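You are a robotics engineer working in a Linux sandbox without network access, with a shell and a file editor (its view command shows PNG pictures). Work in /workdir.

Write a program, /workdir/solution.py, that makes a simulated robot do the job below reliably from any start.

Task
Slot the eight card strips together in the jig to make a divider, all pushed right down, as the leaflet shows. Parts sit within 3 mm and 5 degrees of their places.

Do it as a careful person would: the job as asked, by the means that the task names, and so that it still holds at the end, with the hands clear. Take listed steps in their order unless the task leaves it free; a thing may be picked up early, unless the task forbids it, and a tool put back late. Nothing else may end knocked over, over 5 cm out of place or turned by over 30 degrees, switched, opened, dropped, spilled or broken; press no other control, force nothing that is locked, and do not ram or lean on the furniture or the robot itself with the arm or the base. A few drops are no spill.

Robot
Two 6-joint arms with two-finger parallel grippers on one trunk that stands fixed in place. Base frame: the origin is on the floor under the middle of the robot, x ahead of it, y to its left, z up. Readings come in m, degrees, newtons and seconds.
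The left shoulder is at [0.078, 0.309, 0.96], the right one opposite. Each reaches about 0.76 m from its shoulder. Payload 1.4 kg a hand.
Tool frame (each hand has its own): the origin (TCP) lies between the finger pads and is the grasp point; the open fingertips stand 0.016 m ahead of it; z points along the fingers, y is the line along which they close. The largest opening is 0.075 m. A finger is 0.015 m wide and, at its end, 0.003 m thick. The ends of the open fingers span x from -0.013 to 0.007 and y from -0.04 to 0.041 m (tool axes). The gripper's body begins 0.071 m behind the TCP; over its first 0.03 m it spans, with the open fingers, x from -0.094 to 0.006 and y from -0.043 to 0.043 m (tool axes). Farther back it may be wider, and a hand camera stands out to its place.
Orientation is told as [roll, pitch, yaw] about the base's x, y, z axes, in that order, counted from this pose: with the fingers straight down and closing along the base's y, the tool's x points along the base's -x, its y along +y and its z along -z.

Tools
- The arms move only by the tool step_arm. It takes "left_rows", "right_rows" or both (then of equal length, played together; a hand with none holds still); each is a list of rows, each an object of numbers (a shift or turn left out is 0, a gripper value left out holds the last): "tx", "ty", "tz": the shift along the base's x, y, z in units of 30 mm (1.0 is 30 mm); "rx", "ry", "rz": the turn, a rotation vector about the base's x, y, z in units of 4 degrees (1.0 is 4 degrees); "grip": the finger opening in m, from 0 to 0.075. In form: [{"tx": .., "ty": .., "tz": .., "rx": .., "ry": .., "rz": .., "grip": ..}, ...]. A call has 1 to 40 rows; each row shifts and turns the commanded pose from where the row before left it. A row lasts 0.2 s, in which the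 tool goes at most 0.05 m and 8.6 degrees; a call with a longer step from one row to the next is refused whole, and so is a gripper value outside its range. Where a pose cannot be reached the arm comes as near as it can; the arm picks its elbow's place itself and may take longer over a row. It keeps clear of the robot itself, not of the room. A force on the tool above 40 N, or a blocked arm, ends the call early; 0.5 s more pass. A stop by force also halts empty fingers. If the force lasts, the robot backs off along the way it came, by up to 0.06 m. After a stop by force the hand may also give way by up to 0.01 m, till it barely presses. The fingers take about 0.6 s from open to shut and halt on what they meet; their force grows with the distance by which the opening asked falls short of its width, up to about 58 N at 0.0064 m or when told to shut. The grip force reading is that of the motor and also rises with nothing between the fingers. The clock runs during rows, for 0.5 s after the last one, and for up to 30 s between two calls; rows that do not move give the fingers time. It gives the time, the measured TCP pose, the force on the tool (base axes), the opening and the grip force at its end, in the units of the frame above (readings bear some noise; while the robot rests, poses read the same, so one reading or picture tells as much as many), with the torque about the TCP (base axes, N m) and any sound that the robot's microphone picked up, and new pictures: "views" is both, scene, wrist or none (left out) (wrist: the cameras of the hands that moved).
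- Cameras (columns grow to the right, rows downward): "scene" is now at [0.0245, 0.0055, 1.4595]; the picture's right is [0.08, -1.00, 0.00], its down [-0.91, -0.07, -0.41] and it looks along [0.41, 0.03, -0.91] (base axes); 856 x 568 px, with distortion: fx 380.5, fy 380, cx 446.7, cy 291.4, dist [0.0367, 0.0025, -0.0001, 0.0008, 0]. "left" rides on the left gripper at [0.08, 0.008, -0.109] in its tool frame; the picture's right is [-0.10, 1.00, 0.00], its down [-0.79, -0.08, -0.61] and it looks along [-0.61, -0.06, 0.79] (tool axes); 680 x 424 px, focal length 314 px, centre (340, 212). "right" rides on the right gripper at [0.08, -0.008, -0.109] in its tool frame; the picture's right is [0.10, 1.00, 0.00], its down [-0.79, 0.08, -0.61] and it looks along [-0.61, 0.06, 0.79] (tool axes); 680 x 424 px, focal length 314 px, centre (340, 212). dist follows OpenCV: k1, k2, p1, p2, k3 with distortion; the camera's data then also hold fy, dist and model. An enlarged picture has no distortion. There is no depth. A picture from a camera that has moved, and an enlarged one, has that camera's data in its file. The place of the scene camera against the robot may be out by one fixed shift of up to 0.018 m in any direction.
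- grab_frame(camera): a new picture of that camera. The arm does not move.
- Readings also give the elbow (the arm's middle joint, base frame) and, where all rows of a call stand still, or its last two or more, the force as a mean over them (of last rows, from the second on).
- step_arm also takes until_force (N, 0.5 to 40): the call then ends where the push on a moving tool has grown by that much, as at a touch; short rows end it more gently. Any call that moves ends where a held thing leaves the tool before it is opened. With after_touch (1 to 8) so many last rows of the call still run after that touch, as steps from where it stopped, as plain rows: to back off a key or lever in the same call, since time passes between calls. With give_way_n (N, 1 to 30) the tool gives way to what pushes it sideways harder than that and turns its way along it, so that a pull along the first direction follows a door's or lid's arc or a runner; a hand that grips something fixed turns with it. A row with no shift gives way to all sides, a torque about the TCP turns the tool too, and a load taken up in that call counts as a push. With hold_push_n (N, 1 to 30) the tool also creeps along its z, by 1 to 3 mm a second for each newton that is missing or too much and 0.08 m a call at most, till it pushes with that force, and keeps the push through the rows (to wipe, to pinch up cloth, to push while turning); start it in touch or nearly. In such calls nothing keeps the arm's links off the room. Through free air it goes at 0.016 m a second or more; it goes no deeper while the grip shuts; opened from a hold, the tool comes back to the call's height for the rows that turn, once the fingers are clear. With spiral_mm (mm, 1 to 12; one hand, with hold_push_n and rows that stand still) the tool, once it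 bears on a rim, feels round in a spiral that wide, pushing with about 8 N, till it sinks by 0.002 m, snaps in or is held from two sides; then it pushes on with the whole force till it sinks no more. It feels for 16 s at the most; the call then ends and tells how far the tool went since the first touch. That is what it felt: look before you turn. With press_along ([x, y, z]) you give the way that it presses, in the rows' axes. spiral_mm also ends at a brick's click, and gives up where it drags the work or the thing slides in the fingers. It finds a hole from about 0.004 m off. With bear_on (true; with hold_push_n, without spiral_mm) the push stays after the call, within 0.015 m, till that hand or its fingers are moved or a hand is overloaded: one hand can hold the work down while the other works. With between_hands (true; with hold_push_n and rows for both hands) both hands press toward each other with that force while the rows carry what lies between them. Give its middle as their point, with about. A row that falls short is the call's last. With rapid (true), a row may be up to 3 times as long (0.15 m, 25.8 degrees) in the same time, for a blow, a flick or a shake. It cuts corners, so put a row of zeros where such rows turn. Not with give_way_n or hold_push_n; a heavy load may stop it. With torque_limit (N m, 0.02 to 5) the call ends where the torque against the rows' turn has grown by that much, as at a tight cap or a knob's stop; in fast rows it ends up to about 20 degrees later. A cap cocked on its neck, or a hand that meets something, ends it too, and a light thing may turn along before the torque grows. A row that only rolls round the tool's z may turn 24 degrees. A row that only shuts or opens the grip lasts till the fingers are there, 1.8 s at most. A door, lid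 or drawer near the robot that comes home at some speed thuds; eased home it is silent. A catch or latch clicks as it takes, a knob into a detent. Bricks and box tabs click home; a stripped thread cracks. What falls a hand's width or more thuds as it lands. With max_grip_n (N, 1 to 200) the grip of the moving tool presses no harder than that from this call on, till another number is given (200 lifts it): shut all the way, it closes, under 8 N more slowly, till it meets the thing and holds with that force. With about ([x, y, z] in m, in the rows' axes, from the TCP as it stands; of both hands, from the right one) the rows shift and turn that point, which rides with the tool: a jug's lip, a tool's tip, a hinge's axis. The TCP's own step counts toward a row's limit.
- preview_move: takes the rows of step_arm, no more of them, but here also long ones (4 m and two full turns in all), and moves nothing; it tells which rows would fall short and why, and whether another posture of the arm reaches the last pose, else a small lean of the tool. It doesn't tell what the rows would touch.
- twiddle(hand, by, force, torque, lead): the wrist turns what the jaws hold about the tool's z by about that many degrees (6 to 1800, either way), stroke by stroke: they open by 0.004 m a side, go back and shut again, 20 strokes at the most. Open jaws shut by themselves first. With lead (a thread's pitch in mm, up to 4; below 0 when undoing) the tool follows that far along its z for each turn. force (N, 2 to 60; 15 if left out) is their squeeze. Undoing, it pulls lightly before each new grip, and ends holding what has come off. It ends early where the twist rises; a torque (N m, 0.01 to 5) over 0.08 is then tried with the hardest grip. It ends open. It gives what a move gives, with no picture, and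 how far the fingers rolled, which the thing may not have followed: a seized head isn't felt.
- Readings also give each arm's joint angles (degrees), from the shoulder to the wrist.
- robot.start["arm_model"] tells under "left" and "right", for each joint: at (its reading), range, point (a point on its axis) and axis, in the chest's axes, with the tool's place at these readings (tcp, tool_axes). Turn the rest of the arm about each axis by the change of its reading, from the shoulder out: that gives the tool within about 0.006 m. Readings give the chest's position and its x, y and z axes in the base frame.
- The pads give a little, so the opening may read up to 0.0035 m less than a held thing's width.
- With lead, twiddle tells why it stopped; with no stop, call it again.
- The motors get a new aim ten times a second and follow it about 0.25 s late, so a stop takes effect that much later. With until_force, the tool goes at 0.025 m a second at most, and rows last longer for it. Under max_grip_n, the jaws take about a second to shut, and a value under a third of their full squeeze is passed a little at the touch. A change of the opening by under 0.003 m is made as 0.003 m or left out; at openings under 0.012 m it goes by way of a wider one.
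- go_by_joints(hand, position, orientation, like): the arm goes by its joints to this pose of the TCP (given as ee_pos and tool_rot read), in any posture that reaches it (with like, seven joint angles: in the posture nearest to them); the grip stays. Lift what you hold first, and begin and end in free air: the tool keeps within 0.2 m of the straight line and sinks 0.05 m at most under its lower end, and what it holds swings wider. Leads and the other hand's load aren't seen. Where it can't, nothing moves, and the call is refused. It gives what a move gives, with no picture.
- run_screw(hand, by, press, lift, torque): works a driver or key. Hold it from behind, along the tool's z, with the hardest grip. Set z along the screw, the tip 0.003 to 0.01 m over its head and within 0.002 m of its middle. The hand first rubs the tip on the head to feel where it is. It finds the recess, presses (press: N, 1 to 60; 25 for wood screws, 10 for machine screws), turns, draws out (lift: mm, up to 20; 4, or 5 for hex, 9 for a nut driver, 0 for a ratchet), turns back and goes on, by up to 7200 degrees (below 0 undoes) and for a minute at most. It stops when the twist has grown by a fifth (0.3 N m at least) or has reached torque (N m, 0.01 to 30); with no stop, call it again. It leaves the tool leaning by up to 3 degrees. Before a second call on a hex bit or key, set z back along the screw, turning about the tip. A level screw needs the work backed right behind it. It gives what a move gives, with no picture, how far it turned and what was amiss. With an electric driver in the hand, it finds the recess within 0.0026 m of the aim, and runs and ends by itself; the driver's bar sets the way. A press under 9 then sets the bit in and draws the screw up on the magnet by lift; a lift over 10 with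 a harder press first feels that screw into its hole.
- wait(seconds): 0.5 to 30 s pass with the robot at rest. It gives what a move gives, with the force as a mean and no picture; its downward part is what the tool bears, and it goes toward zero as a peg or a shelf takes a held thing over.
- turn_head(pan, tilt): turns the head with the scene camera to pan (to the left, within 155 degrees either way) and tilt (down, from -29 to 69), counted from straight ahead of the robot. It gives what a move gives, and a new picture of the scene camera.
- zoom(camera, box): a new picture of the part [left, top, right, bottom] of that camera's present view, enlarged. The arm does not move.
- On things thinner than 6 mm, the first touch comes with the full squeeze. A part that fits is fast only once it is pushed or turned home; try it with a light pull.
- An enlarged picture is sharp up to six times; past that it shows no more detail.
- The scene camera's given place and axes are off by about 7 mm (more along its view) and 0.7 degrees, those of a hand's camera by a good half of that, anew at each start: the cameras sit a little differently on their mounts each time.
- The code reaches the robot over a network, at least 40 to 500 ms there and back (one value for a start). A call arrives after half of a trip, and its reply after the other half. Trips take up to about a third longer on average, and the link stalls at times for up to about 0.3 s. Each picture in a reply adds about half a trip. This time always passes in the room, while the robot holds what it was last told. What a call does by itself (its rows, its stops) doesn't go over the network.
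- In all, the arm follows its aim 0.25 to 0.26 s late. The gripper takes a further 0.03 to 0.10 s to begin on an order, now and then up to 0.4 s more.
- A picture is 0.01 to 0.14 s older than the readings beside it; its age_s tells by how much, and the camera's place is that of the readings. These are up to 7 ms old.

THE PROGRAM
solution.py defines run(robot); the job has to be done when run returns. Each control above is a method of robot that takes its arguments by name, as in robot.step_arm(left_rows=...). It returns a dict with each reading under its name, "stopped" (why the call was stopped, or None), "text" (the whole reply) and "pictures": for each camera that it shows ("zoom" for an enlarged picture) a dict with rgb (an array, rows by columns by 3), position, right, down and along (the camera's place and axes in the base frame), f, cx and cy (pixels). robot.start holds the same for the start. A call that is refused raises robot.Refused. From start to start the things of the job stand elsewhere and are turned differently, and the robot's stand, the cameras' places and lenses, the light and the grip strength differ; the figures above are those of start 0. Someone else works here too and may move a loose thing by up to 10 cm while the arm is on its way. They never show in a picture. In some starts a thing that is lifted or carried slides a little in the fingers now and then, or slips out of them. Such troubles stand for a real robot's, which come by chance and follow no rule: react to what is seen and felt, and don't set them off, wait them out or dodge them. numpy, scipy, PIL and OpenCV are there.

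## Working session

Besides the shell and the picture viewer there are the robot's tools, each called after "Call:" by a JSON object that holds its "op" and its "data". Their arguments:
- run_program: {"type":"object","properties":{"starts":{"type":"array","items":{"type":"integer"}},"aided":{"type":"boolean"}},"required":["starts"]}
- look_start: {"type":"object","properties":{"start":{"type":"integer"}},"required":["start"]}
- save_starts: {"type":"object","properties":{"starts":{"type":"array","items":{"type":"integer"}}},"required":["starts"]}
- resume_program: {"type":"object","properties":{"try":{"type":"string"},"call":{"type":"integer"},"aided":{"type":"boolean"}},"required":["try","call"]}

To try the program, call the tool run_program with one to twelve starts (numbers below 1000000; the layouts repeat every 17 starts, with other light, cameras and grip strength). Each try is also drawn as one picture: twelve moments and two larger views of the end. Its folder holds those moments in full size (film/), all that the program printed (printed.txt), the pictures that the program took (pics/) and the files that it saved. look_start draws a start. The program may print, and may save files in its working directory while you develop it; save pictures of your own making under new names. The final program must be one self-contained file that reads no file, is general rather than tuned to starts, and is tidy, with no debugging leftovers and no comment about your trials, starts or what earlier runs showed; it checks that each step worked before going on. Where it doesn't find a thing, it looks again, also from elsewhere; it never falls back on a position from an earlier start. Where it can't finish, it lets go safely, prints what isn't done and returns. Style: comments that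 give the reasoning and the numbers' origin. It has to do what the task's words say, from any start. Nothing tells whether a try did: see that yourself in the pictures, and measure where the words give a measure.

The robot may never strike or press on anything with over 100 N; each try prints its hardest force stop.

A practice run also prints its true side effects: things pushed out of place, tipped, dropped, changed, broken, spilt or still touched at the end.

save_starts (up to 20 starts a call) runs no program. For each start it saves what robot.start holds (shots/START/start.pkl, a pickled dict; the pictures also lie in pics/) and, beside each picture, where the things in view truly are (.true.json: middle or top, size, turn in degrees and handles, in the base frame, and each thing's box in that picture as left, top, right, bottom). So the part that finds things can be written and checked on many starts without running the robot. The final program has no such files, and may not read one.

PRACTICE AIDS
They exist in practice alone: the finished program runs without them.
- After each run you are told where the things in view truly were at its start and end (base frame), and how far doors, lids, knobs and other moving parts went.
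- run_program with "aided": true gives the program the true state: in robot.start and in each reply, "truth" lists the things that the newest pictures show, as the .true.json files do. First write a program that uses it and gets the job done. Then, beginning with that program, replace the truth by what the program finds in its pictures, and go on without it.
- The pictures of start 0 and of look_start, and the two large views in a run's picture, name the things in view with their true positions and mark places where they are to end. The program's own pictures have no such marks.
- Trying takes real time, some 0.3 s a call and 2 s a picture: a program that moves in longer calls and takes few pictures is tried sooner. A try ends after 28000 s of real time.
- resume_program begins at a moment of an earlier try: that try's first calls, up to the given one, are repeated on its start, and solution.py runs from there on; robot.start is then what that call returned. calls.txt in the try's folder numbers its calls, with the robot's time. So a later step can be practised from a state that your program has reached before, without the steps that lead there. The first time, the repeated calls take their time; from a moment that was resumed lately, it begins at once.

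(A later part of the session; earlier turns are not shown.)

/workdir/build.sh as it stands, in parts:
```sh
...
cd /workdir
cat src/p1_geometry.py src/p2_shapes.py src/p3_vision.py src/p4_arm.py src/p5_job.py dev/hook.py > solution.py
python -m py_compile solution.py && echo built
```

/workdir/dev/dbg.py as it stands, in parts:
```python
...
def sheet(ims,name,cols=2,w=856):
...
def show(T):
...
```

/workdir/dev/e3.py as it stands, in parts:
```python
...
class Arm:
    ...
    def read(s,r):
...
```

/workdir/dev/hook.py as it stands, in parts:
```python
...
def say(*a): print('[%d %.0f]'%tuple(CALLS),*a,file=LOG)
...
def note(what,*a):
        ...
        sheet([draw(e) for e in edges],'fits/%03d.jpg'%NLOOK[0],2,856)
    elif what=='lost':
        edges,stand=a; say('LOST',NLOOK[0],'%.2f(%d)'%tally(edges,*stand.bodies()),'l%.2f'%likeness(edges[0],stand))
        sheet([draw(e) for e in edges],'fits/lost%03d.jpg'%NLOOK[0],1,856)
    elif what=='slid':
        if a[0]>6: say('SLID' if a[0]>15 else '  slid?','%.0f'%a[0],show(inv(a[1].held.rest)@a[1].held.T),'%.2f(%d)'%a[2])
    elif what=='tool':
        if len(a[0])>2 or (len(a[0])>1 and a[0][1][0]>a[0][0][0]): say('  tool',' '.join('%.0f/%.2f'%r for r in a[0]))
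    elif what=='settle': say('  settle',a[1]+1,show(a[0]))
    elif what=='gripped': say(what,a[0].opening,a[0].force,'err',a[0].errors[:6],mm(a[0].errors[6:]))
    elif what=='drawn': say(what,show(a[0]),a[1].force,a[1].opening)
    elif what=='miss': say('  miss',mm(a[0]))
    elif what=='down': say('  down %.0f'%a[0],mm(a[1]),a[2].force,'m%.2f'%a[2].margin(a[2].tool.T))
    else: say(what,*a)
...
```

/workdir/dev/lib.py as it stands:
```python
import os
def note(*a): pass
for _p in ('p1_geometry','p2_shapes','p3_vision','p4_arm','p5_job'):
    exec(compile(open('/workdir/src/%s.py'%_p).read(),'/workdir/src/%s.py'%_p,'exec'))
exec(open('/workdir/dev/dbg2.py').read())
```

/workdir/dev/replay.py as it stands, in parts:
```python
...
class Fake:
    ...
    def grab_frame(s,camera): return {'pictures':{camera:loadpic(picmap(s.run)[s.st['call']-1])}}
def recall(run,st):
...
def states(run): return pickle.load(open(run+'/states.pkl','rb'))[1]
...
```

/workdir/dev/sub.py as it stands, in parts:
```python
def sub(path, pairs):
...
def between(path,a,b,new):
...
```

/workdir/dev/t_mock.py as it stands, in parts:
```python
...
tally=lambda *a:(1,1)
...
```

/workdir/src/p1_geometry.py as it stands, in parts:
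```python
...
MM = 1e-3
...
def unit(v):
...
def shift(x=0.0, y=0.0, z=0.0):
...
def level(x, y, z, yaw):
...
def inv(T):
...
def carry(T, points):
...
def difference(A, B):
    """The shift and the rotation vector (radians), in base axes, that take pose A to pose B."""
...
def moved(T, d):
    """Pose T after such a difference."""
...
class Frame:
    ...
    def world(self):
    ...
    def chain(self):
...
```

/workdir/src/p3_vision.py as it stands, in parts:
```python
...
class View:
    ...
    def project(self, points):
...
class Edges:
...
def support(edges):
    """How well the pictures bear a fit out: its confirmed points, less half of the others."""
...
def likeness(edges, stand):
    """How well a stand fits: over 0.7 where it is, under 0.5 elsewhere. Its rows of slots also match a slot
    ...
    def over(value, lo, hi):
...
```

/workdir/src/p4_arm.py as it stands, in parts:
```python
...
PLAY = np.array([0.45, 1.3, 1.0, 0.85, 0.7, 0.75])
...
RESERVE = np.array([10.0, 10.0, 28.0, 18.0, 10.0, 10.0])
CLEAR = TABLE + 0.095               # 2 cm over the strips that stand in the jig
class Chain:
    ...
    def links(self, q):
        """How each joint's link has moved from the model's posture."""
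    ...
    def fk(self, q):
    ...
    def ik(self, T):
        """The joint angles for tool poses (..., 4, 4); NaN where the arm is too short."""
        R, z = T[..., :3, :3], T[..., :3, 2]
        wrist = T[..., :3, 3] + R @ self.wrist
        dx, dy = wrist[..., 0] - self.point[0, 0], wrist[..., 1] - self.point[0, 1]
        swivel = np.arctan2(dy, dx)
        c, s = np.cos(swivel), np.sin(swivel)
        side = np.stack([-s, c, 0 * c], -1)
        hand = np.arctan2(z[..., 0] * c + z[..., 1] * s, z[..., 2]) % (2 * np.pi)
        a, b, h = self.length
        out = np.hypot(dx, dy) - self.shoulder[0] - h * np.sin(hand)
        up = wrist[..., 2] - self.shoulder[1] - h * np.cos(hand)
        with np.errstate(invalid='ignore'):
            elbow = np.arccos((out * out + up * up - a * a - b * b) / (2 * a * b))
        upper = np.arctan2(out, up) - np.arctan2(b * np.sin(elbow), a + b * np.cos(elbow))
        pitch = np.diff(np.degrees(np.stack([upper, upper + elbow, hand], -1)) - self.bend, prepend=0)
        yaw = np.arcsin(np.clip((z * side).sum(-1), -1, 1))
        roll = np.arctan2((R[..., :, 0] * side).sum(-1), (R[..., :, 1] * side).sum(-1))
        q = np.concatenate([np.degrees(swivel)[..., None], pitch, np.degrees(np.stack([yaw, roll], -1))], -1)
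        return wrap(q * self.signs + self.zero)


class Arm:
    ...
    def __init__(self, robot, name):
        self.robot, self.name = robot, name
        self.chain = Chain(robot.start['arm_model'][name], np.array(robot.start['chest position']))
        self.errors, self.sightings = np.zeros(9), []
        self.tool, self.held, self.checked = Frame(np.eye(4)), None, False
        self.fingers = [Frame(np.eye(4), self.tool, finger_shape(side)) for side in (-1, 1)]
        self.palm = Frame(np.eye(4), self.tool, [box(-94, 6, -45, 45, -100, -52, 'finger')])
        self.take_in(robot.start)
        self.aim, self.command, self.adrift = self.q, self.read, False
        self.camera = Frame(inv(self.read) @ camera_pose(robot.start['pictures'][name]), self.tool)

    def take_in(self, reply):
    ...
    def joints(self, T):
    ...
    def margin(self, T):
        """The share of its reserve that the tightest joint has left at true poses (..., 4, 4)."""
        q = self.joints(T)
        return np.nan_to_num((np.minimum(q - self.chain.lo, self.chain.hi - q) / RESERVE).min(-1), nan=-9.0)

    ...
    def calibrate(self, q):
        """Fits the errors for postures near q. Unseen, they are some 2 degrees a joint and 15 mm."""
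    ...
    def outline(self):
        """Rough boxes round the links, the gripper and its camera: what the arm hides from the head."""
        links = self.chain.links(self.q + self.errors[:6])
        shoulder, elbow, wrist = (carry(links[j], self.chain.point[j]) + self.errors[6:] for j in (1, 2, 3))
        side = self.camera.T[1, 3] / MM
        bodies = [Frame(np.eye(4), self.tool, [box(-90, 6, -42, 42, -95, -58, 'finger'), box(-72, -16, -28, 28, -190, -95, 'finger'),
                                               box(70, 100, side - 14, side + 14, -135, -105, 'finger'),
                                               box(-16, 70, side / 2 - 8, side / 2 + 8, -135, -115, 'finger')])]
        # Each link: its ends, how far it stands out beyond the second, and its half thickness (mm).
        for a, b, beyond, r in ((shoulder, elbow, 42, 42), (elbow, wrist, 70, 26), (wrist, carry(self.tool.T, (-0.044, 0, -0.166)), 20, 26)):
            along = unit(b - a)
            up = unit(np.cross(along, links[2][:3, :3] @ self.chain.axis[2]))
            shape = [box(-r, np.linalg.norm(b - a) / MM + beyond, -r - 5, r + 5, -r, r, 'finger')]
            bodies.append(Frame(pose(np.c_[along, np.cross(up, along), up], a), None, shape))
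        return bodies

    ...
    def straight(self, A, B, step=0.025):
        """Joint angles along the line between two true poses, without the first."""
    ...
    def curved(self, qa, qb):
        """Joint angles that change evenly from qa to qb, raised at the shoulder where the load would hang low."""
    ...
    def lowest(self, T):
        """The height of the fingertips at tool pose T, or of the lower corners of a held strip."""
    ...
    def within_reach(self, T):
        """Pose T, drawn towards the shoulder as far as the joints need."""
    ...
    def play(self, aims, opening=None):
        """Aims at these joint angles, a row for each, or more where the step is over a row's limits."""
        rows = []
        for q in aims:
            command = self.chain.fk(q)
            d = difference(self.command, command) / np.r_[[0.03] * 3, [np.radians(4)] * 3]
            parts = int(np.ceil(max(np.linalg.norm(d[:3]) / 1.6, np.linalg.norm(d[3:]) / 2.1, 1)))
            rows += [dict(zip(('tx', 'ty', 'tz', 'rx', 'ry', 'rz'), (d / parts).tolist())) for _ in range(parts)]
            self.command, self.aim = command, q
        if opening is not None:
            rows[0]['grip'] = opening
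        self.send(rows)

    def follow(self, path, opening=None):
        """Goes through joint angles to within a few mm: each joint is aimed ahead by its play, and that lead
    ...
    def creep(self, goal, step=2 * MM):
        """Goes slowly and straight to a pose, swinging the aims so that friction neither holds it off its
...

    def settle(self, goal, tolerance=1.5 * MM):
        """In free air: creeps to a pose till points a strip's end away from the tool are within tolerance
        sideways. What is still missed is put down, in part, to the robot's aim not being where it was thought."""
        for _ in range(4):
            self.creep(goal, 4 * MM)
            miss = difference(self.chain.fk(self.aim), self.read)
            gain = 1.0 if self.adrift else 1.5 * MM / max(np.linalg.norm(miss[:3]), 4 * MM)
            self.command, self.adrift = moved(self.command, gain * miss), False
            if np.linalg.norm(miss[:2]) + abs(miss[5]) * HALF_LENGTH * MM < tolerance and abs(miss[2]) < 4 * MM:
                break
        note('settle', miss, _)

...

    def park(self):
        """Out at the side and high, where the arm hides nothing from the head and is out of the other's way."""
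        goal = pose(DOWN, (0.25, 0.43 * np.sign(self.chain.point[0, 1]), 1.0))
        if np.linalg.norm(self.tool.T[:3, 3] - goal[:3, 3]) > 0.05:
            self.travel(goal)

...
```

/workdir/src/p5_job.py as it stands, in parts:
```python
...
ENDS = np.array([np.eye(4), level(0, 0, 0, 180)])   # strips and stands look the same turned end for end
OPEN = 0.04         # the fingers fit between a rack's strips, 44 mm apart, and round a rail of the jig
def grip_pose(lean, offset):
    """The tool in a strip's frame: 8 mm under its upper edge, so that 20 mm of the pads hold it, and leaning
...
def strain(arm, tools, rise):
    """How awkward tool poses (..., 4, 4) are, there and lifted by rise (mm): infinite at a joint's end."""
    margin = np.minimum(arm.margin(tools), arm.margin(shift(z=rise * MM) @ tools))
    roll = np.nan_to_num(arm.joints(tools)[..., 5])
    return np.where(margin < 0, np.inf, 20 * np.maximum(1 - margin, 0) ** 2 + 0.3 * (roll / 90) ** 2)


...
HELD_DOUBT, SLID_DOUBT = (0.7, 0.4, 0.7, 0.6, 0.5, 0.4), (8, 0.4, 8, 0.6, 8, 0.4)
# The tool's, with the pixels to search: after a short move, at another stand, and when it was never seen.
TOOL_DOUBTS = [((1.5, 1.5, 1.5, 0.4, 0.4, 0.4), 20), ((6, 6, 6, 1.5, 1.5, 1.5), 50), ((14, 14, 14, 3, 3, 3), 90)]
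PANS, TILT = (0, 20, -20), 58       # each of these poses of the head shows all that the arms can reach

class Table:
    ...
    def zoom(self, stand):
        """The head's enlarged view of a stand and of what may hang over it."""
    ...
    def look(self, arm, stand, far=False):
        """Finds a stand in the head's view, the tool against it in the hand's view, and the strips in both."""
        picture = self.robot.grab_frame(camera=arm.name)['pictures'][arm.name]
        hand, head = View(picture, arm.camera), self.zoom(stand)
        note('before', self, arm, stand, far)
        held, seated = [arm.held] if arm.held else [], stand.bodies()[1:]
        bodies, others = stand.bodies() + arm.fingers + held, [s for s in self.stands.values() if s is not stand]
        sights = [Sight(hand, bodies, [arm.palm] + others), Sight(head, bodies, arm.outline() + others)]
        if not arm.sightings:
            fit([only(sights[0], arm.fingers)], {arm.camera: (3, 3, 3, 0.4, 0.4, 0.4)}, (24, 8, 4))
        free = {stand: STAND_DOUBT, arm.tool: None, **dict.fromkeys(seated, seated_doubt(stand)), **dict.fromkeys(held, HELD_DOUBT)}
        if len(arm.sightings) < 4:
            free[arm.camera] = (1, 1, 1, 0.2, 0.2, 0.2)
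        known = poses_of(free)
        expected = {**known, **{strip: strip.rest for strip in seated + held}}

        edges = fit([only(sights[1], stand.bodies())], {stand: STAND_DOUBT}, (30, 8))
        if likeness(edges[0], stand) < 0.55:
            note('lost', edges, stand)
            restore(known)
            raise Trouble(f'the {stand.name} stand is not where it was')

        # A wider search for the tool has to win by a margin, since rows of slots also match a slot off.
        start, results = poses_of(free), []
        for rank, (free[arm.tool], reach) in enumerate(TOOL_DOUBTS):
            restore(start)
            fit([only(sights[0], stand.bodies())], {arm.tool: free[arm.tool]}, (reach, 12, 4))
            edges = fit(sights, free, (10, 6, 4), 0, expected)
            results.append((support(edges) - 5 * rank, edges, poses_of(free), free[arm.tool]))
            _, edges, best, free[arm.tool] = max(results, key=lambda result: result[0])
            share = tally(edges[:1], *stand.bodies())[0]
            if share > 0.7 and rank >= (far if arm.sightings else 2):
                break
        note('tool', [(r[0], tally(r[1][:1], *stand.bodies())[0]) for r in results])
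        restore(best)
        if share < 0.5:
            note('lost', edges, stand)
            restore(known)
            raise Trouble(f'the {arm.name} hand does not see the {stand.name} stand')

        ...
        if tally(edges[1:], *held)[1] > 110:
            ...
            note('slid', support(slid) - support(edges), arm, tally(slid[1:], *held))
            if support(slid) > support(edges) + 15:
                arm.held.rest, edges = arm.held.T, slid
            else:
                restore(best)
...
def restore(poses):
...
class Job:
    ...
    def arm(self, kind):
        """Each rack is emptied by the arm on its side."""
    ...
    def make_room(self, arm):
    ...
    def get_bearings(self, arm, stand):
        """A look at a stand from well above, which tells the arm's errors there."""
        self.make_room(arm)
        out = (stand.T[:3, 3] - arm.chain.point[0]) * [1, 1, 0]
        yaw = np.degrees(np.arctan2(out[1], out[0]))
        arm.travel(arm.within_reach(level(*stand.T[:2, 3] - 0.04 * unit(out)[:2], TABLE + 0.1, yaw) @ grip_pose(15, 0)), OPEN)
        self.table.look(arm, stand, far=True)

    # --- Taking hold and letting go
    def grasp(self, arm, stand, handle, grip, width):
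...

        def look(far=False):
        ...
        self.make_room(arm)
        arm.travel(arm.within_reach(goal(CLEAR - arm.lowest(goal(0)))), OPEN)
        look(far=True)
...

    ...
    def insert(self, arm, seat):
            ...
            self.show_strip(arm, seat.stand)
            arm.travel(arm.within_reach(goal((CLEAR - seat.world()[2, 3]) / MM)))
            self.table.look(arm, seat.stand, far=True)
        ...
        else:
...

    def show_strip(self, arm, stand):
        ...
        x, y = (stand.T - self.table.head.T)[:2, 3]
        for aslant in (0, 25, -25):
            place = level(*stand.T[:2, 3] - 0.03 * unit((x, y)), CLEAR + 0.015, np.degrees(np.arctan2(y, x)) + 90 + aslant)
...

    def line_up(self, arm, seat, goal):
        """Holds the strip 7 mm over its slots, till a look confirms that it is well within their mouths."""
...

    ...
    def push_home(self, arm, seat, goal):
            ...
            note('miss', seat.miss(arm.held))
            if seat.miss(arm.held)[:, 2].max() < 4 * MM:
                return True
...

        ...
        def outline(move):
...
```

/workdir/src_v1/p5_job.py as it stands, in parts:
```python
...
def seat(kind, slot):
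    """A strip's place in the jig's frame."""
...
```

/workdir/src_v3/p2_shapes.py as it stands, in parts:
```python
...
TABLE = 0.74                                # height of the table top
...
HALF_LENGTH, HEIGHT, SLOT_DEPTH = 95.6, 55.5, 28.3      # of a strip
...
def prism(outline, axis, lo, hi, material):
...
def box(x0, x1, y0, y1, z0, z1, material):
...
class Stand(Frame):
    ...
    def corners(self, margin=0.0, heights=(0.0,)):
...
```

```bash
cd /workdir && ls runs | tail -16; for d in runs/016_*; do echo $d looks $(grep -c '] look' $d/log.txt) settle1-4: $(for k in 1 2 3 4; do grep -c "settle $k" $d/log.txt; done) downs $(grep -c 'down' $d/log.txt) trouble $(grep -c TROUBLE $d/log.txt) slid $(grep -c SLID $d/log.txt); done; sed -n 1,75p runs/016_start37/log.txt | cut -c1-200; cat dev/replay.py
```

```text
015_start32
015_start33
016_start34
016_start35
016_start37
016_start41
016_start42
016_start43
016_start44
016_start45
016_start46
016_start47
016_start48
016_start50
017_start41
017_start50
runs/016_start34 looks 9 settle1-4: 5 0 0 0 downs 0 trouble 5 slid 0
runs/016_start35 looks 68 settle1-4: 19 4 0 2 downs 21 trouble 0 slid 0
runs/016_start37 looks 66 settle1-4: 12 5 3 2 downs 20 trouble 0 slid 0
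runs/016_start41 looks 65 settle1-4: 14 3 5 4 downs 18 trouble 0 slid 2
runs/016_start42 looks 79 settle1-4: 17 9 1 3 downs 23 trouble 0 slid 1
runs/016_start43 looks 73 settle1-4: 15 8 2 4 downs 22 trouble 0 slid 0
runs/016_start44 looks 69 settle1-4: 14 8 3 1 downs 22 trouble 0 slid 2
runs/016_start45 looks 78 settle1-4: 20 10 0 1 downs 21 trouble 0 slid 1
runs/016_start46 looks 53 settle1-4: 16 0 0 1 downs 12 trouble 5 slid 0
runs/016_start47 looks 62 settle1-4: 11 2 3 2 downs 20 trouble 0 slid 0
runs/016_start48 looks 2 settle1-4: 0 0 0 0 downs 0 trouble 5 slid 0
runs/016_start50 looks 76 settle1-4: 16 6 1 6 downs 27 trouble 0 slid 0
[3 4] find jig 0.89 0.21 0.15 0.05 0.93
[4 4] find blue 0.85 0.43 0.08 0.01 0.98
[5 4] find grey 0.81 0.41 0.01 -0.05 0.98
[5 4] census jig 0.03 0.05 0.05 0.05 0.03 0.00 0.00 0.57
[5 4] census blue 0.92 0.93 0.94 0.92
[5 4] census grey 0.95 0.96 0.98 0.93
[5 4] survey jig [472.4,-11.3] 97.6 0.90; blue [542.8,275.7] 1.1 0.96; grey [506.3,-257.6] 4.4 0.97;
[8 16]   tool 439/0.24 551/0.44 838/0.92
[8 16] look 1 r jig 0.92(276)/0.89(583) dtool 21.9 5.8 6.8 -0.2 -4.5 2.9 | ds [0.0,0.0] 0.0 
[11 22] look 2 r grey 0.85(548)/0.97(1093) dtool 2.3 -0.7 -3.3 0.2 -0.3 0.2 | ds [-0.0,0.2] 0.0 
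[15 36]   tool 422/0.27 782/0.88 776/0.88
[15 36] look 3 l jig 0.88(286)/0.86(562) dtool 23.7 -8.5 1.4 1.8 -2.1 0.4 | ds [0.0,-0.0] 0.0 
[18 41] look 4 l blue 0.91(579)/0.97(1143) dtool 0.5 -2.1 -2.0 -0.1 -0.3 0.1 | ds [0.0,-0.1] -0.0 
[18 41] reach lower 2.5901676885849225 2.5901676885849225 [0. 0. 0.]
[18 41] plan lower 1.5 2 0 lean 30 offset 0
[21 47] look 5 l blue 0.92(506)/0.97(1125) dtool 0.9 -1.4 -0.4 -0.3 -0.0 -0.4 | ds [0.0,-0.0] 0.0 | loose 0.86(65)/0.97(132) 
[25 59]   settle 3 -1.0 0.4 -1.8 0.0 0.3 0.1
[27 59] look 6 l blue 0.88(572)/0.97(970) dtool -0.8 0.7 -0.2 -0.3 0.1 0.2 | ds [-0.0,0.0] -0.0 | loose 0.80(94)/0.94(97) 
[28 63]   settle 1 -0.8 0.4 -1.2 -0.1 0.2 0.1
[30 63] look 7 l blue 0.89(571)/0.97(967) dtool 0.0 0.3 -0.2 -0.0 0.0 0.0 | ds [-0.0,0.0] 0.0 | loose 0.84(92)/0.95(97) 
[31 66] gripped 0.001 [-0.6 -0.5  0.5] err [ 0.31  0.12 -0.43 -0.52  2.02  0.29] [15.9,-9.3,-1.9]
[35 75] look 8 l jig 0.82(201)/0.88(564) dtool 1.0 0.0 0.1 0.7 -0.3 0.4 | ds [-0.0,-0.0] -0.0 | held 0.73(91)/0.78(211) 0.4 0.1 -0.1 -0.1 0.0 -0.2  
[35 75] shown 0 True
[38 81] look 9 l jig 0.84(186)/0.90(655) dtool 1.0 -1.4 -0.2 0.3 0.2 -0.0 | ds [-0.0,0.0] -0.0 | held 0.75(84)/0.77(215) 0.2 0.4 0.3 0.5 -0.2 -0.0  
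[42 95]   settle 4 0.1 0.3 -2.6 -0.0 0.3 0.0
[44 95] look 10 l jig 0.77(193)/0.89(588) dtool 0.6 0.9 -0.9 -0.1 0.2 -0.1 | ds [0.0,0.0] -0.0 | held 0.77(91)/0.67(198) 0.2 -0.1 -0.3 -0.1 0.0 0.0  
[44 95]   miss [[0.8,-0.1,30.8],[0.8,-0.4,30.7]]
[45 102]   down 6 [[0.0,-0.1,9.5],[-0.0,0.2,8.7]] [ 0.9 -0.8 -0.3] m1.38
[46 104]   down -10 [[0.0,0.0,1.9],[0.0,-0.2,0.8]] [-0.3  0.2  0. ] m1.42
[48 104] look 11 l jig 0.81(180)/0.91(573) dtool 0.3 0.7 0.6 -0.0 -0.1 -0.0 | ds [-0.0,-0.0] -0.0 | held 0.73(84)/0.84(180) 0.3 -0.3 -0.1 -0.3 -0.1 0.1  
[48 104]   miss [[0.4,-0.4,2.5],[0.4,-0.2,1.1]]
[53 112] look 12 l jig 0.81(267)/0.90(786) dtool -0.1 -0.7 -0.6 0.0 0.0 -0.2 | ds [0.0,0.0] 0.0 
[53 112] released 0.89 rise 0.7
[53 112] plan lower 0.4 2 0 lean 15 offset 0
[56 119] look 13 l blue 0.86(561)/0.96(1139) dtool -1.2 -1.2 -0.5 -0.1 -0.1 0.1 | ds [0.0,-0.0] 0.0 | loose 0.58(72)/0.94(163) 
[60 131]   settle 3 1.6 -0.3 3.1 0.5 -0.3 -0.2
[62 131] look 14 l blue 0.84(604)/0.96(1080) dtool 0.5 -0.7 -0.5 -0.2 0.0 -0.3 | ds [-0.0,-0.0] -0.0 | loose 0.60(95)/0.92(114) 
[63 135]   settle 1 -0.1 -0.8 1.3 -0.0 0.1 -0.1
[65 135] look 15 l blue 0.84(605)/0.96(1079) dtool 0.0 0.5 -0.3 -0.1 0.1 0.0 | ds [0.0,-0.0] -0.0 | loose 0.59(94)/0.92(112) 
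[66 138] gripped 0.001 [ 0.2  0.3 -0.2] err [ 0.16 -0.29  0.1  -0.55  2.06 -0.05] [17.9,-12.3,-3.3]
[70 147] look 16 l jig 0.87(252)/0.90(547) dtool -0.1 -0.6 0.1 0.3 -0.3 0.0 | ds [0.0,0.0] 0.0 | held 0.67(78)/0.78(228) 0.1 -0.0 -0.0 -0.2 -0.1 -0.2  
[70 147] shown 0 True
[73 152] look 17 l jig 0.91(276)/0.90(593) dtool 0.2 0.6 1.1 0.3 -0.3 0.1 | ds [-0.0,-0.0] 0.0 | held 0.72(78)/0.85(208) 0.0 -0.1 -0.4 -0.1 0.0 0.1  
[76 164]   settle 3 0.3 1.0 -0.6 0.0 0.2 -0.1
[78 164] look 18 l jig 0.86(282)/0.90(613) dtool 0.7 0.6 -1.0 -0.1 0.3 -0.1 | ds [-0.0,0.0] 0.0 | held 0.70(79)/0.85(200) 0.4 0.1 0.3 0.2 -0.2 -0.1  
[78 164]   miss [[1.0,-0.5,33.6],[1.0,-1.1,32.9]]
[79 171]   down 6 [[-0.3,0.2,10.8],[-0.3,0.1,9.4]] [ 0.2 -0.2 -0.6] m1.51
[80 173]   down -10 [[-0.1,-0.3,2.4],[-0.1,0.1,0.6]] [-0.3  0.1  2.6] m1.57
[82 173] look 19 l jig 0.90(277)/0.89(580) dtool 0.1 -0.1 0.3 -0.2 0.1 -0.1 | ds [0.0,0.0] -0.0 | held 0.78(80)/0.80(187) 0.2 -0.1 0.2 -0.1 -0.1 0.0  
[82 173]   miss [[-0.5,0.1,3.3],[-0.6,0.1,0.7]]
[87 181] look 20 l jig 0.90(364)/0.89(845) dtool -0.2 -1.1 -0.6 0.2 0.1 -0.1 | ds [-0.0,-0.0] -0.0 
[87 181] released 0.84 rise 0.6
[87 181] plan lower 0.1 1 0 lean 5 offset 0
[90 188] look 21 l blue 0.86(526)/0.97(956) dtool -0.1 -0.2 -0.4 -0.6 -0.1 -0.0 | ds [-0.0,0.0] 0.0 | loose 0.81(78)/0.95(131) 
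[93 197]   settle 2 -0.3 -0.3 2.3 0.2 -0.3 -0.1
[95 197] look 22 l blue 0.89(545)/0.97(906) dtool 0.3 1.2 -0.4 0.1 -0.0 0.0 | ds [-0.0,-0.0] -0.0 | loose 0.85(89)/0.92(106) 
[96 200] gripped 0.001 [0.6 0.2 0. ] err [ 0.01 -0.13 -0.16 -0.53  2.06 -0.11] [17.5,-11.7,-2.9]
[100 210] look 23 l jig 0.94(335)/0.90(514) dtool 0.5 -0.8 -0.6 0.0 -0.1 0.0 | ds [-0.0,0.0] -0.0 | held 0.74(78)/0.87(186) -0.2 -0.0 0.0 -0.3 -0.1 -0.2  
[100 210] shown 0 True
[103 215] look 24 l jig 0.93(354)/0.90(534) dtool 0.2 0.1 -0.2 0.0 0.0 0.1 | ds [0.0,-0.0] 0.0 | held 0.73(78)/0.88(170) 0.1 0.0 -0.2 0.1 0.1 0.0  
[104 221]   settle 1 -0.5 0.2 1.0 -0.2 -0.1 -0.1
[106 221] look 25 l jig 0.91(400)/0.88(489) dtool 0.1 -0.3 -0.1 0.0 -0.1 -0.1 | ds [-0.0,0.0] -0.0 | held 0.77(77)/0.80(158) 0.1 0.1 0.2 0.1 -0.1 -0.1  
[106 221]   miss [[-0.4,0.7,36.1],[-0.4,-0.0,35.3]]
[107 228]   down 6 [[-0.2,0.3,7.3],[-0.2,-0.1,7.2]] [-2.   1.4 -0.3] m1.48
[108 230]   down -10 [[-1.2,-0.2,0.6],[-1.2,-0.2,0.1]] [-1.2  0.3  1.9] m1.56
[110 230] look 26 l jig 0.95(388)/0.89(444) dtool -0.1 0.9 0.5 -0.1 0.1 -0.1 | ds [0.0,0.0] 0.0 | held 0.86(77)/0.86(140) 0.0 0.0 0.1 0.0 0.0 0.0  
[110 230]   miss [[-0.4,0.0,1.3],[-0.4,-0.2,0.7]]
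[115 238] look 27 l jig 0.92(476)/0.87(690) dtool 0.6 -0.3 -1.6 -0.0 -0.0 0.0 | ds [0.0,-0.0] -0.0 
[115 238] released 0.85 rise 0.9
[115 238] plan lower 0.1 0 0 lean 5 offset 0
[118 245] look 28 l blue 0.82(487)/0.97(700) dtool -0.1 -0.3 -0.4 -0.3 -0.2 -0.0 | ds [-0.0,0.1] 0.0 | loose 0.86(80)/0.93(121) 
[120 251]   settle 1 0.8 -1.1 2.8 -0.0 -0.3 -0.1
[122 251] look 29 l blue 0.87(542)/0.95(628) dtool 0.4 0.8 -0.1 0.1 -0.0 -0.1 | ds [-0.0,0.0] -0.0 | loose 0.88(93)/0.92(109) 
[123 255]   settle 1 -0.6 -0.6 -0.8 0.1 0.0 -0.0
[125 255] look 30 l blue 0.87(534)/0.94(614) dtool 0.3 0.5 -0.4 -0.0 0.0 0.1 | ds [-0.0,0.0] 0.0 | loose 0.87(93)/0.91(105) 
exec(open('/workdir/dev/lib.py').read())
import glob
ST0=pickle.load(open('/workdir/shots/8/start.pkl','rb'))
import functools
@functools.lru_cache(None)
def picmap(run):
    calls=[int(l.split()[0]) for l in open(run+'/calls.txt') if l.split()[-1] in('zoom','grab_frame','turn_head')]
    files=sorted((f[:-4] for f in glob.glob(run+'/pics/*.png')),key=lambda f:int(os.path.basename(f).split('_')[0]))[3:]
    assert len(files)==len(calls),(len(files),len(calls))
    return dict(zip(calls,files))
class Fake:
    def __init__(s,run,st): s.run,s.st,s.start=run,st,ST0
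    def grab_frame(s,camera): return {'pictures':{camera:loadpic(picmap(s.run)[s.st['call']-1])}}
def recall(run,st):
    r=Fake(run,st); tb=Table(r); tb.head=Frame(st['head'])
    for n,(T,strips) in st['stands'].items():
        s=tb.stands[n]=Stand(n,T)
        for seat,t in zip(s.seats,strips):
            if t is not None: seat.fill(); seat.strip.T=t
    arm=Arm(r,st['arm']); arm.q=st['q']; arm.errors=st['errors']; arm.camera.T=st['camera']; arm.opening=st['opening']; arm.tool.T=arm.true_pose(arm.q)
    for side,f in zip((-1,1),arm.fingers): f.T=shift(y=side*max(arm.opening,2*MM)/2)
    arm.sightings=[None]*st['nsight']; arm.record_sighting=lambda:None
    if st['held']: arm.held=Strip(*st['held'],arm.tool)
    stand=tb.stands[st['stand']]; head=View(loadpic(picmap(run)[st['call']]),tb.head); tb.zoom=lambda s:head
    return tb,arm,stand,[stand.seats[i].strip for i in st['loose']],st['far']
def states(run): return pickle.load(open(run+'/states.pkl','rb'))[1]
def final(tb,arm,stand,st):
    arm.tool.T,stand.T,arm.camera.T=st['tool1'],st['stand1'],st['camera1']
    if arm.held: arm.held.T=st['held1']
```

```bash
cd /workdir && ls runs/016_start34/fits; grep -v census runs/016_start34/log.txt | sed -n 1,28p | cut -c1-180; cat dev/lib.py dev/dbg2.py dev/sub.py
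```

```text
001.jpg
002.jpg
003.jpg
004.jpg
005.jpg
007.jpg
009.jpg
011.jpg
013.jpg
lost006.jpg
lost008.jpg
lost010.jpg
lost012.jpg
lost014.jpg
survey32.jpg
survey46.jpg
survey5.jpg
survey60.jpg
survey74.jpg
[3 4] find jig 0.84 0.37 0.21 0.09 0.73
[4 4] find blue 0.77 0.35 0.10 -0.01 0.97
[5 4] find grey 0.89 0.44 0.06 -0.01 0.97
[5 4] survey jig [439.5,-28.6] 18.4 0.87; blue [557.6,228.5] -3.1 0.94; grey [531.2,-323.2] 9.0 0.96;
[8 16]   tool 370/0.32 690/0.96 684/0.95
[8 16] look 1 r jig 0.96(262)/0.83(474) dtool -16.7 22.2 2.1 -0.4 -2.0 -4.1 | ds [0.0,-0.1] -0.0 
[11 21] look 2 r grey 0.92(541)/0.95(1159) dtool -1.6 -1.8 -2.4 0.1 -0.4 -0.2 | ds [-0.0,0.3] 0.0 
[15 34]   tool 342/0.24 758/0.94 754/0.94
[15 34] look 3 l jig 0.94(297)/0.86(469) dtool -16.3 18.4 -1.0 -0.7 1.2 1.5 | ds [-0.1,0.1] 0.0 
[18 39] look 4 l blue 0.92(554)/0.95(1165) dtool 5.5 -0.6 -0.9 0.1 -0.2 -0.0 | ds [0.0,-0.1] -0.0 
[18 39] reach lower inf 4.3807337745600075 [ -0.03   0.01 -22.  ]
[21 46] look 5 l jig 0.97(280)/0.87(332) dtool -3.2 0.6 -2.7 -0.1 -0.1 0.1 | ds [0.0,-0.1] -0.0 
[23 52]   settle 1 -0.8 0.6 1.6 -0.2 0.1 -0.0
[25 52] LOST 6 0.67(312) l0.51
[25 52] TROUBLE the jig stand is not where it was
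[30 63] find jig 0.82 0.79 0.34 0.12 -0.02 0.72
[31 63] find blue 0.84 0.81 0.26 0.08 -0.05 0.97
[32 63] find grey 0.89 0.86 0.13 0.03 -0.04 0.97
[32 63] survey jig [439.5,-28.6] 18.4 0.87; blue [557.6,228.4] -3.1 0.94; grey [531.2,-322.9] 9.0 0.96;
[32 63] reach lower inf 4.381314211672453 [ -0.03   0.01 -22.  ]
[35 76] look 7 l jig 0.98(246)/0.90(343) dtool -0.3 -0.1 -0.3 -0.0 -0.2 -0.1 | ds [0.0,-0.1] -0.0 
[37 82]   settle 1 0.5 -0.0 1.8 -0.0 0.1 -0.0
[39 82] LOST 8 0.69(318) l0.51
[39 82] TROUBLE the jig stand is not where it was
[44 94] find jig 0.84 0.81 0.34 0.11 0.00 0.73
[45 94] find blue 0.81 0.78 0.25 0.07 -0.05 0.97
[46 94] find grey 0.87 0.84 0.38 0.04 -0.02 0.97
[46 94] survey jig [439.5,-28.6] 18.4 0.88; blue [557.6,228.4] -3.1 0.94; grey [531.1,-322.9] 9.0 0.96;
import os
def note(*a): pass
for _p in ('p1_geometry','p2_shapes','p3_vision','p4_arm','p5_job'):
    exec(compile(open('/workdir/src/%s.py'%_p).read(),'/workdir/src/%s.py'%_p,'exec'))
exec(open('/workdir/dev/dbg2.py').read())
import json, pickle, time, os, sys
np.set_printoptions(precision=2,suppress=True,linewidth=170)
def loadpic(path):
    d=json.load(open(path+'.json')); d['rgb']=cv2.imread(path+'.png')[...,::-1].copy(); return d
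def draw(e,scale=1):
    im=cv2.resize(e.view.rgb[...,::-1],None,fx=scale,fy=scale,interpolation=cv2.INTER_CUBIC)
    for p,n,b in zip(e.pixel,e.across,e.confirmed()):
        t=np.array([n[1],-n[0]])*1.5
        a,c=[tuple(int(x) for x in (((p+s*t)+.5)*scale-.5)*16) for s in(-1,1)]
        cv2.line(im,a,c,(255,255,0) if b else (0,0,255),1,cv2.LINE_AA,4)
    return im
def sheet(ims,name,cols=2,w=856):
    ims=[cv2.resize(i,(w,int(w*i.shape[0]/i.shape[1])),interpolation=cv2.INTER_AREA if i.shape[1]>w else cv2.INTER_CUBIC) for i in ims]
    h=max(i.shape[0] for i in ims); ims=[np.pad(i,((0,h-i.shape[0]),(0,0),(0,0))) for i in ims]
    while len(ims)%cols: ims.append(ims[0]*0)
    cv2.imwrite(name,np.vstack([np.hstack(ims[i:i+cols]) for i in range(0,len(ims),cols)]))
def show(T):
    d=untwist(T) if np.ndim(T)==2 else T
    return ' '.join('%.1f'%x for x in np.r_[d[:3]*1e3,np.degrees(d[3:])])
def sub(path, pairs):
    s=open(path).read()
    for a,b in pairs:
        assert s.count(a)==1,(s.count(a),a)
        s=s.replace(a,b)
    open(path,'w').write(s)
def between(path,a,b,new):
    s=open(path).read(); assert s.count(a)==1,(s.count(a),a); i=s.index(a); j=s.index(b,i) if b else len(s)
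    open(path,'w').write(s[:i]+new+s[j:])
```

View /workdir/runs/016_start34/fits/lost006.jpg

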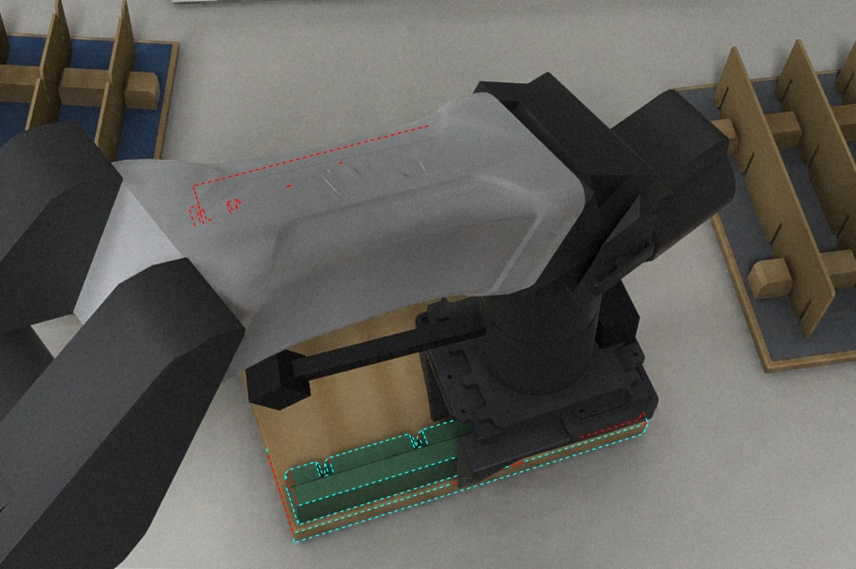

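```bash
cd /workdir && cat > dev/t_out2.py <<'E'
exec(open('/workdir/dev/replay.py').read())
ims=[]
for run,ns in (('runs/016_start34',[6]),('runs/016_start37',[10,44]),('runs/016_start41',[6,50]),('runs/016_start43',[60])):
    S=states(run)
    for n in ns:
        st=S[n-1]; tb,arm,stand,_,far=recall(run,st); v=tb.zoom(stand); im=v.rgb[...,::-1].copy()
        for b,c in zip(arm.outline(),[(0,255,255),(255,0,0),(0,0,255),(0,255,0),(255,0,255)]):
            for p in b.shape:
                P=v.project(carry(b.world(),p.vertices)); h=cv2.convexHull(P.astype(np.int32)); cv2.polylines(im,[h],True,c,2)
        ims.append(im)
sheet(ims,'view/o.jpg',3,560)
E
python dev/t_out2.py
```

```text
(no output)
```

View /workdir/view/o.jpg

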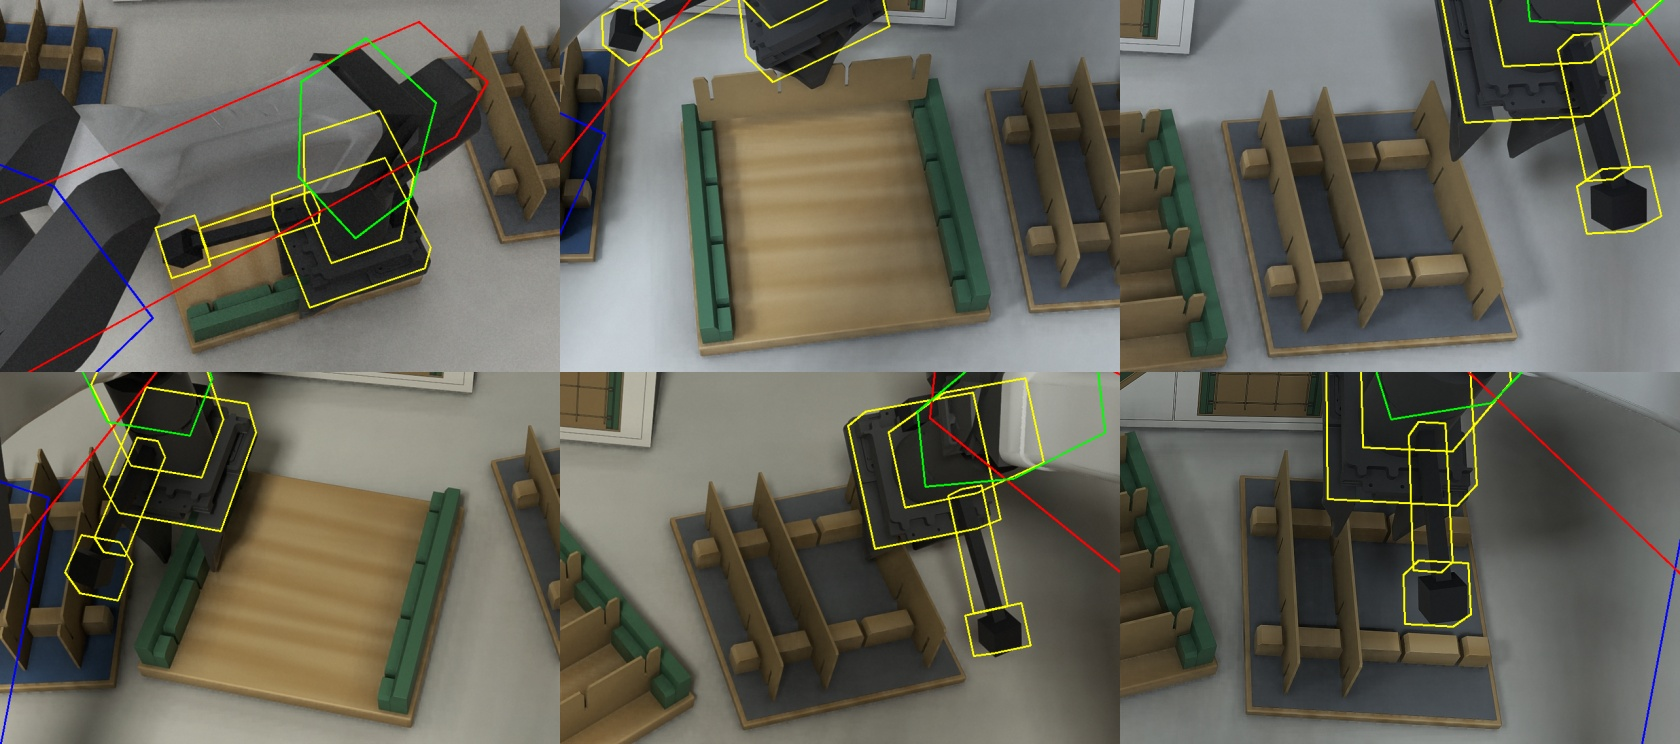

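```bash
cd /workdir && cp -r src src_v4 && cat > /tmp/e.py <<'E'
exec(open('dev/sub.py').read())
sub('src/p4_arm.py',[
('''"""The joint angles for tool poses (..., 4, 4); NaN where the arm is too short."""''',
 '''"""The joint angles for tool poses (..., 4, 4). Where the arm is too short, the elbow comes out straight."""'''),
('''        with np.errstate(invalid='ignore'):
            elbow = np.arccos((out * out + up * up - a * a - b * b) / (2 * a * b))
''','''        elbow = np.arccos(np.clip((out * out + up * up - a * a - b * b) / (2 * a * b), -1, 1))
'''),
('''        return np.nan_to_num((np.minimum(q - self.chain.lo, self.chain.hi - q) / RESERVE).min(-1), nan=-9.0)''',
 '''        return (np.minimum(q - self.chain.lo, self.chain.hi - q) / RESERVE).min(-1)'''),
('''        self.aim, self.command, self.adrift = self.q, self.read, False
''','''        self.aim, self.command, self.adrift = self.q, self.read, False
        self.trim = np.zeros(6)     # added to the aims against the joints' sag
'''),
('''        # Each link: its ends, how far it stands out beyond the second, and its half thickness (mm).
        for a, b, beyond, r in ((shoulder, elbow, 42, 42), (elbow, wrist, 70, 26), (wrist, carry(self.tool.T, (-0.044, 0, -0.166)), 20, 26)):
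            along = unit(b - a)
            up = unit(np.cross(along, links[2][:3, :3] @ self.chain.axis[2]))
            shape = [box(-r, np.linalg.norm(b - a) / MM + beyond, -r - 5, r + 5, -r, r, 'finger')]
''','''        # Each link: its ends, how far it arches over the first and stands out beyond the second, and its half thickness (mm).
        hand = carry(self.tool.T, (-0.044, 0, -0.166))
        for a, b, arch, beyond, r in ((shoulder, elbow, 0, 42, 42), (elbow, wrist, 80, 60, 28), (wrist, hand, 0, 20, 26)):
            along, end = unit(b - a), np.linalg.norm(b - a) / MM + beyond
            up = unit(np.cross(along, links[2][:3, :3] @ self.chain.axis[2]))
            shape = [prism([(-r, -r), (end, -r), (end, r), (-r, r + arch)], 1, -r - 5, r + 5, 'finger')]
'''),
('''            command = self.chain.fk(q)
''','''            command = self.chain.fk(q + self.trim)
'''),
])
between('src/p4_arm.py','    def settle(self','    def park(self','''    def come_to_rest(self):
        """Waits while the soft arm still sways or sinks, which it may do for a second or two."""
        for _ in range(5):
            before = self.read
            self.take_in(self.robot.wait(seconds=0.5))
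            if np.linalg.norm(difference(before, self.read)[:3]) < 0.5 * MM:
                return

    def settle(self, goal, tolerance=1.5 * MM):
        """In free air: creeps to a pose till points a strip's end away from the tool are within tolerance
        sideways. A miss is partly sag and partly chance; after a stop, it shows where the robot truly aims."""
        for _ in range(4):
            self.creep(goal, 4 * MM)
            self.come_to_rest()
            miss = difference(self.chain.fk(self.aim), self.read)
            if self.adrift:
                self.command, self.adrift = moved(self.command, miss), False
            else:
                self.trim = np.clip(self.trim + 0.4 * (self.aim - self.q), -0.8 * PLAY, 0.8 * PLAY)
            if np.linalg.norm(miss[:2]) + abs(miss[5]) * HALF_LENGTH * MM < tolerance and abs(miss[2]) < 4 * MM:
                break
        note('settle', miss, _, self.trim)

    def travel(self, goal, opening=None):
        """Goes to a pose, or as near as is easy, by way of places over the start and the goal and 3 cm nearer
        the robot, which keeps a carried strip clear of the stands and of the leaflet behind them."""
        def via(T):
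            return self.within_reach(shift(x=-0.03, z=max(CLEAR + 0.015 - self.lowest(T), 0)) @ T)
        here = self.tool.T
        path = self.straight(here, via(here))
        self.calibrate(self.joints(via(goal)))
        goal = self.within_reach(goal)
        path += self.curved(path[-1], self.joints(via(goal))) + self.straight(via(goal), goal)
        self.follow(path, opening)
        if self.adrift:
            self.settle(goal, 3 * MM)

''')
sub('src/p5_job.py',[
("    roll = np.nan_to_num(arm.joints(tools)[..., 5])\n","    roll = arm.joints(tools)[..., 5]\n"),
('''# The tool's, with the pixels to search: after a short move, at another stand, and when it was never seen.
TOOL_DOUBTS = [((1.5, 1.5, 1.5, 0.4, 0.4, 0.4), 20), ((6, 6, 6, 1.5, 1.5, 1.5), 50), ((14, 14, 14, 3, 3, 3), 90)]
''','''# The tool's, with the pixels to search and a shift to start from: after a short move, at another stand, and
# when it was never seen. The errors of the arm and of both cameras can add up to 6 cm.
TOOL_SEARCHES = [((1.5, 1.5, 1.5, 0.4, 0.4, 0.4), 20, shift()), ((6, 6, 6, 1.5, 1.5, 1.5), 50, shift())]
TOOL_SEARCHES += [((14, 14, 14, 3, 3, 3), 90, shift(x, y)) for x, y in product((0, -0.035, 0.035), repeat=2)]
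'''),
('''        picture = self.robot.grab_frame(camera=arm.name)''','''        arm.come_to_rest()
        picture = self.robot.grab_frame(camera=arm.name)'''),
('''        if likeness(edges[0], stand) < 0.55:
''','''        # The arm may hide the sides that tell, so a stand that fits right where it was is let off lightly.
        stayed = abs(carry(stand.T - known[stand], stand.corners())).max() < 1.5 * MM
        if likeness(edges[0], stand) < (0.35 if stayed else 0.55):
'''),
('''        for rank, (free[arm.tool], reach) in enumerate(TOOL_DOUBTS):
            restore(start)
''','''        for rank, (free[arm.tool], reach, aside) in enumerate(TOOL_SEARCHES):
            restore({**start, arm.tool: aside @ start[arm.tool]})
'''),
('''support(edges) - 5 * rank, edges''','''support(edges) - 5 * min(rank, 2), edges'''),
('''            if share > 0.7 and rank >= (far if arm.sightings else 2):
''','''            if arm.sightings and rank >= far and share > (0.7 if rank < 2 else 0.6):
'''),
('''            if support(slid) > support(edges) + 15:
''','''            if support(slid) > support(edges) + 15 and tally(slid[1:], *held)[0] > 0.5:
'''),
('''        """A look at a stand from well above, which tells the arm's errors there."""
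        self.make_room(arm)
        out = (stand.T[:3, 3] - arm.chain.point[0]) * [1, 1, 0]
        yaw = np.degrees(np.arctan2(out[1], out[0]))
        arm.travel(arm.within_reach(level(*stand.T[:2, 3] - 0.04 * unit(out)[:2], TABLE + 0.1, yaw) @ grip_pose(15, 0)), OPEN)
        self.table.look(arm, stand, far=True)
''','''        """A look at a stand from well above, or a second from elsewhere, which tells the arm's errors there."""
        def look_from(back, height, aslant):
            out = unit((stand.T[:3, 3] - arm.chain.point[0])[:2])
            yaw = np.degrees(np.arctan2(out[1], out[0])) + aslant
            arm.travel(level(*stand.T[:2, 3] - back * out, TABLE + height, yaw) @ grip_pose(15, 0), OPEN)
            self.table.look(arm, stand, far=True)
        self.make_room(arm)
        try:
            look_from(0.04, 0.1, 0)
        except Trouble:
            look_from(0.09, 0.15, 25)
'''),
("        arm.travel(arm.within_reach(goal(CLEAR - arm.lowest(goal(0)))), OPEN)","        arm.travel(goal(CLEAR - arm.lowest(goal(0))), OPEN)"),
("            arm.travel(arm.within_reach(goal((CLEAR - seat.world()[2, 3]) / MM)))","            arm.travel(goal((CLEAR - seat.world()[2, 3]) / MM))"),
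("            if seat.miss(arm.held)[:, 2].max() < 4 * MM:","            if seat.miss(arm.held)[:, 2].max() < 6 * MM:"),
])
between('src/p5_job.py',"        for aslant in (0, 25, -25):","    def line_up",'''        over = level(*stand.T[:2, 3] - 0.03 * unit((x, y)), CLEAR + 0.015, np.degrees(np.arctan2(y, x)) + 90)
        slants = np.array([0, 25, -25])
        tools = np.array([arm.within_reach(over @ level(0, 0, 0, slant) @ end @ inv(arm.held.T)) for end in ENDS for slant in slants])
        costs = strain(arm, tools, 0) + np.linalg.norm(tools[:, :3, 3] - over[:3, 3], axis=1) / 0.03 + np.tile(abs(slants), 2) / 8
        for best in np.argsort(costs)[:3]:
            if arm.margin(tools[best]) > 0.4:
                arm.travel(tools[best])
                self.table.look(arm, stand, far=True)
                note('shown', best, arm.checked)
                if arm.checked:
                    return

''')
sub('dev/hook.py',[("say('  settle',a[1]+1,show(a[0]))","say('  settle',a[1]+1,show(a[0]),'trim',a[2])")])
E
python /tmp/e.py && python dev/t_out2.py 2>&1 | tail -3; cat dev/t_mock.py | head -70
```

```text
exec(open('dev/lib.py').read())
L=json.load(open('dev/layouts.json'))
class Mock:
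    Refused=ZeroDivisionError
    def __init__(s,k):
        s.start=pickle.load(open(f'shots/{k}/start.pkl','rb')); s.state={x:y for x,y in s.start.items() if x!='pictures'}; s.t=0; s.low=[]; s.job=None; s.minm=99
    def step_arm(s,**k):
        (key,rows),=k.items(); n=key[:-5]; st=s.state; arm=s.job.arms[n=='right']
        T=pose(Rotation.from_euler('xyz',st[n+'_tool_rot'],degrees=True).as_matrix()@DOWN,st[n+'_ee_pos'])
        assert len(rows)<=40
        for r in rows:
            d=np.array([r.get(x,0) for x in('tx','ty','tz','rx','ry','rz')])*np.r_[[.03]*3,[np.radians(4)]*3]
            assert np.linalg.norm(d[:3])<=.05 and np.linalg.norm(d[3:])<=np.radians(8.6)
            T=moved(T,d); s.t+=.2
            q=arm.chain.ik(T); s.minm=min(s.minm,np.nan_to_num(np.minimum(q-arm.chain.lo+[0,0,8,0,0,0],arm.chain.hi-q).min(),nan=-99))
            if 'grip' in r: st[n+'_grip_width']=r['grip'] or (0.0011 if s.width<.01 else .022)
        st[n+'_ee_pos']=T[:3,3]; st[n+'_tool_rot']=Rotation.from_matrix(T[:3,:3]@DOWN.T).as_euler('xyz',degrees=True); s.t+=.8
        return dict(st,stopped=None)
tally=lambda *a:(1,1)
def survey(self):
    if self.stands: return
    self.head=Frame(shift(.03,0,1.46))
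    self.front=[.28,.22,.18,.225,.225,.25,.245,.32,.285,.235,.3,.225,.305,.175,.305,.23,.315][k]+.01
    for n,(x,y,a,_) in LAY.items():
        st=self.stands[n]=Stand(n,level(x,y,TABLE,a))
        if n!='jig':
            for t in st.seats: t.fill()
def look(self,arm,stand,far=False): arm.record_sighting(); arm.checked=True; self.robot.t+=.7; self.robot.looks+=1; return []
rise_of=lambda *a:0
Table.survey=survey; Table.look=look
_g=Job.grasp
def g(self,arm,stand,handle,grip,width): self.table.robot.width=width; _g(self,arm,stand,handle,grip,width)
Job.grasp=g
def note(w,*a):
    if w=='plan': OUT.append('%s%d%s(%.1f)'%(a[0][0],a[5],'+'*a[7],a[1]))
    if w=='reach' and a[3].any(): OUT.append('MOVE[%.1f>%.1f %.0f %.0f %.0f]'%(a[1],a[2],*a[3]*[1e3,1e3,1]))
    if w=='shown' and a[0]: OUT.append('s%d'%a[0])
    if w=='TROUBLE': OUT.append('TROUBLE(%s)'%a[0])
_print=print
def print(*a):
    if not isinstance(a[0],str): _print(*a)
rng=np.random.default_rng(int(sys.argv[2]) if len(sys.argv)>2 else 0)
for k in range(17):
    LAY={n:list(v) for n,v in L[str(k)].items()}; OUT=[]
    for n in LAY:
        LAY[n][0]+=rng.normal()*float(sys.argv[1]); LAY[n][1]+=rng.normal()*float(sys.argv[1])
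    m=Mock(k); m.looks=0; m.job=Job(m); t=time.process_time(); m.job.run()
    print(k,' '.join(OUT),'| t%.0f looks %d minmargin %.1f cpu %.1f'%(m.t,m.looks,m.minm,time.process_time()-t))
```

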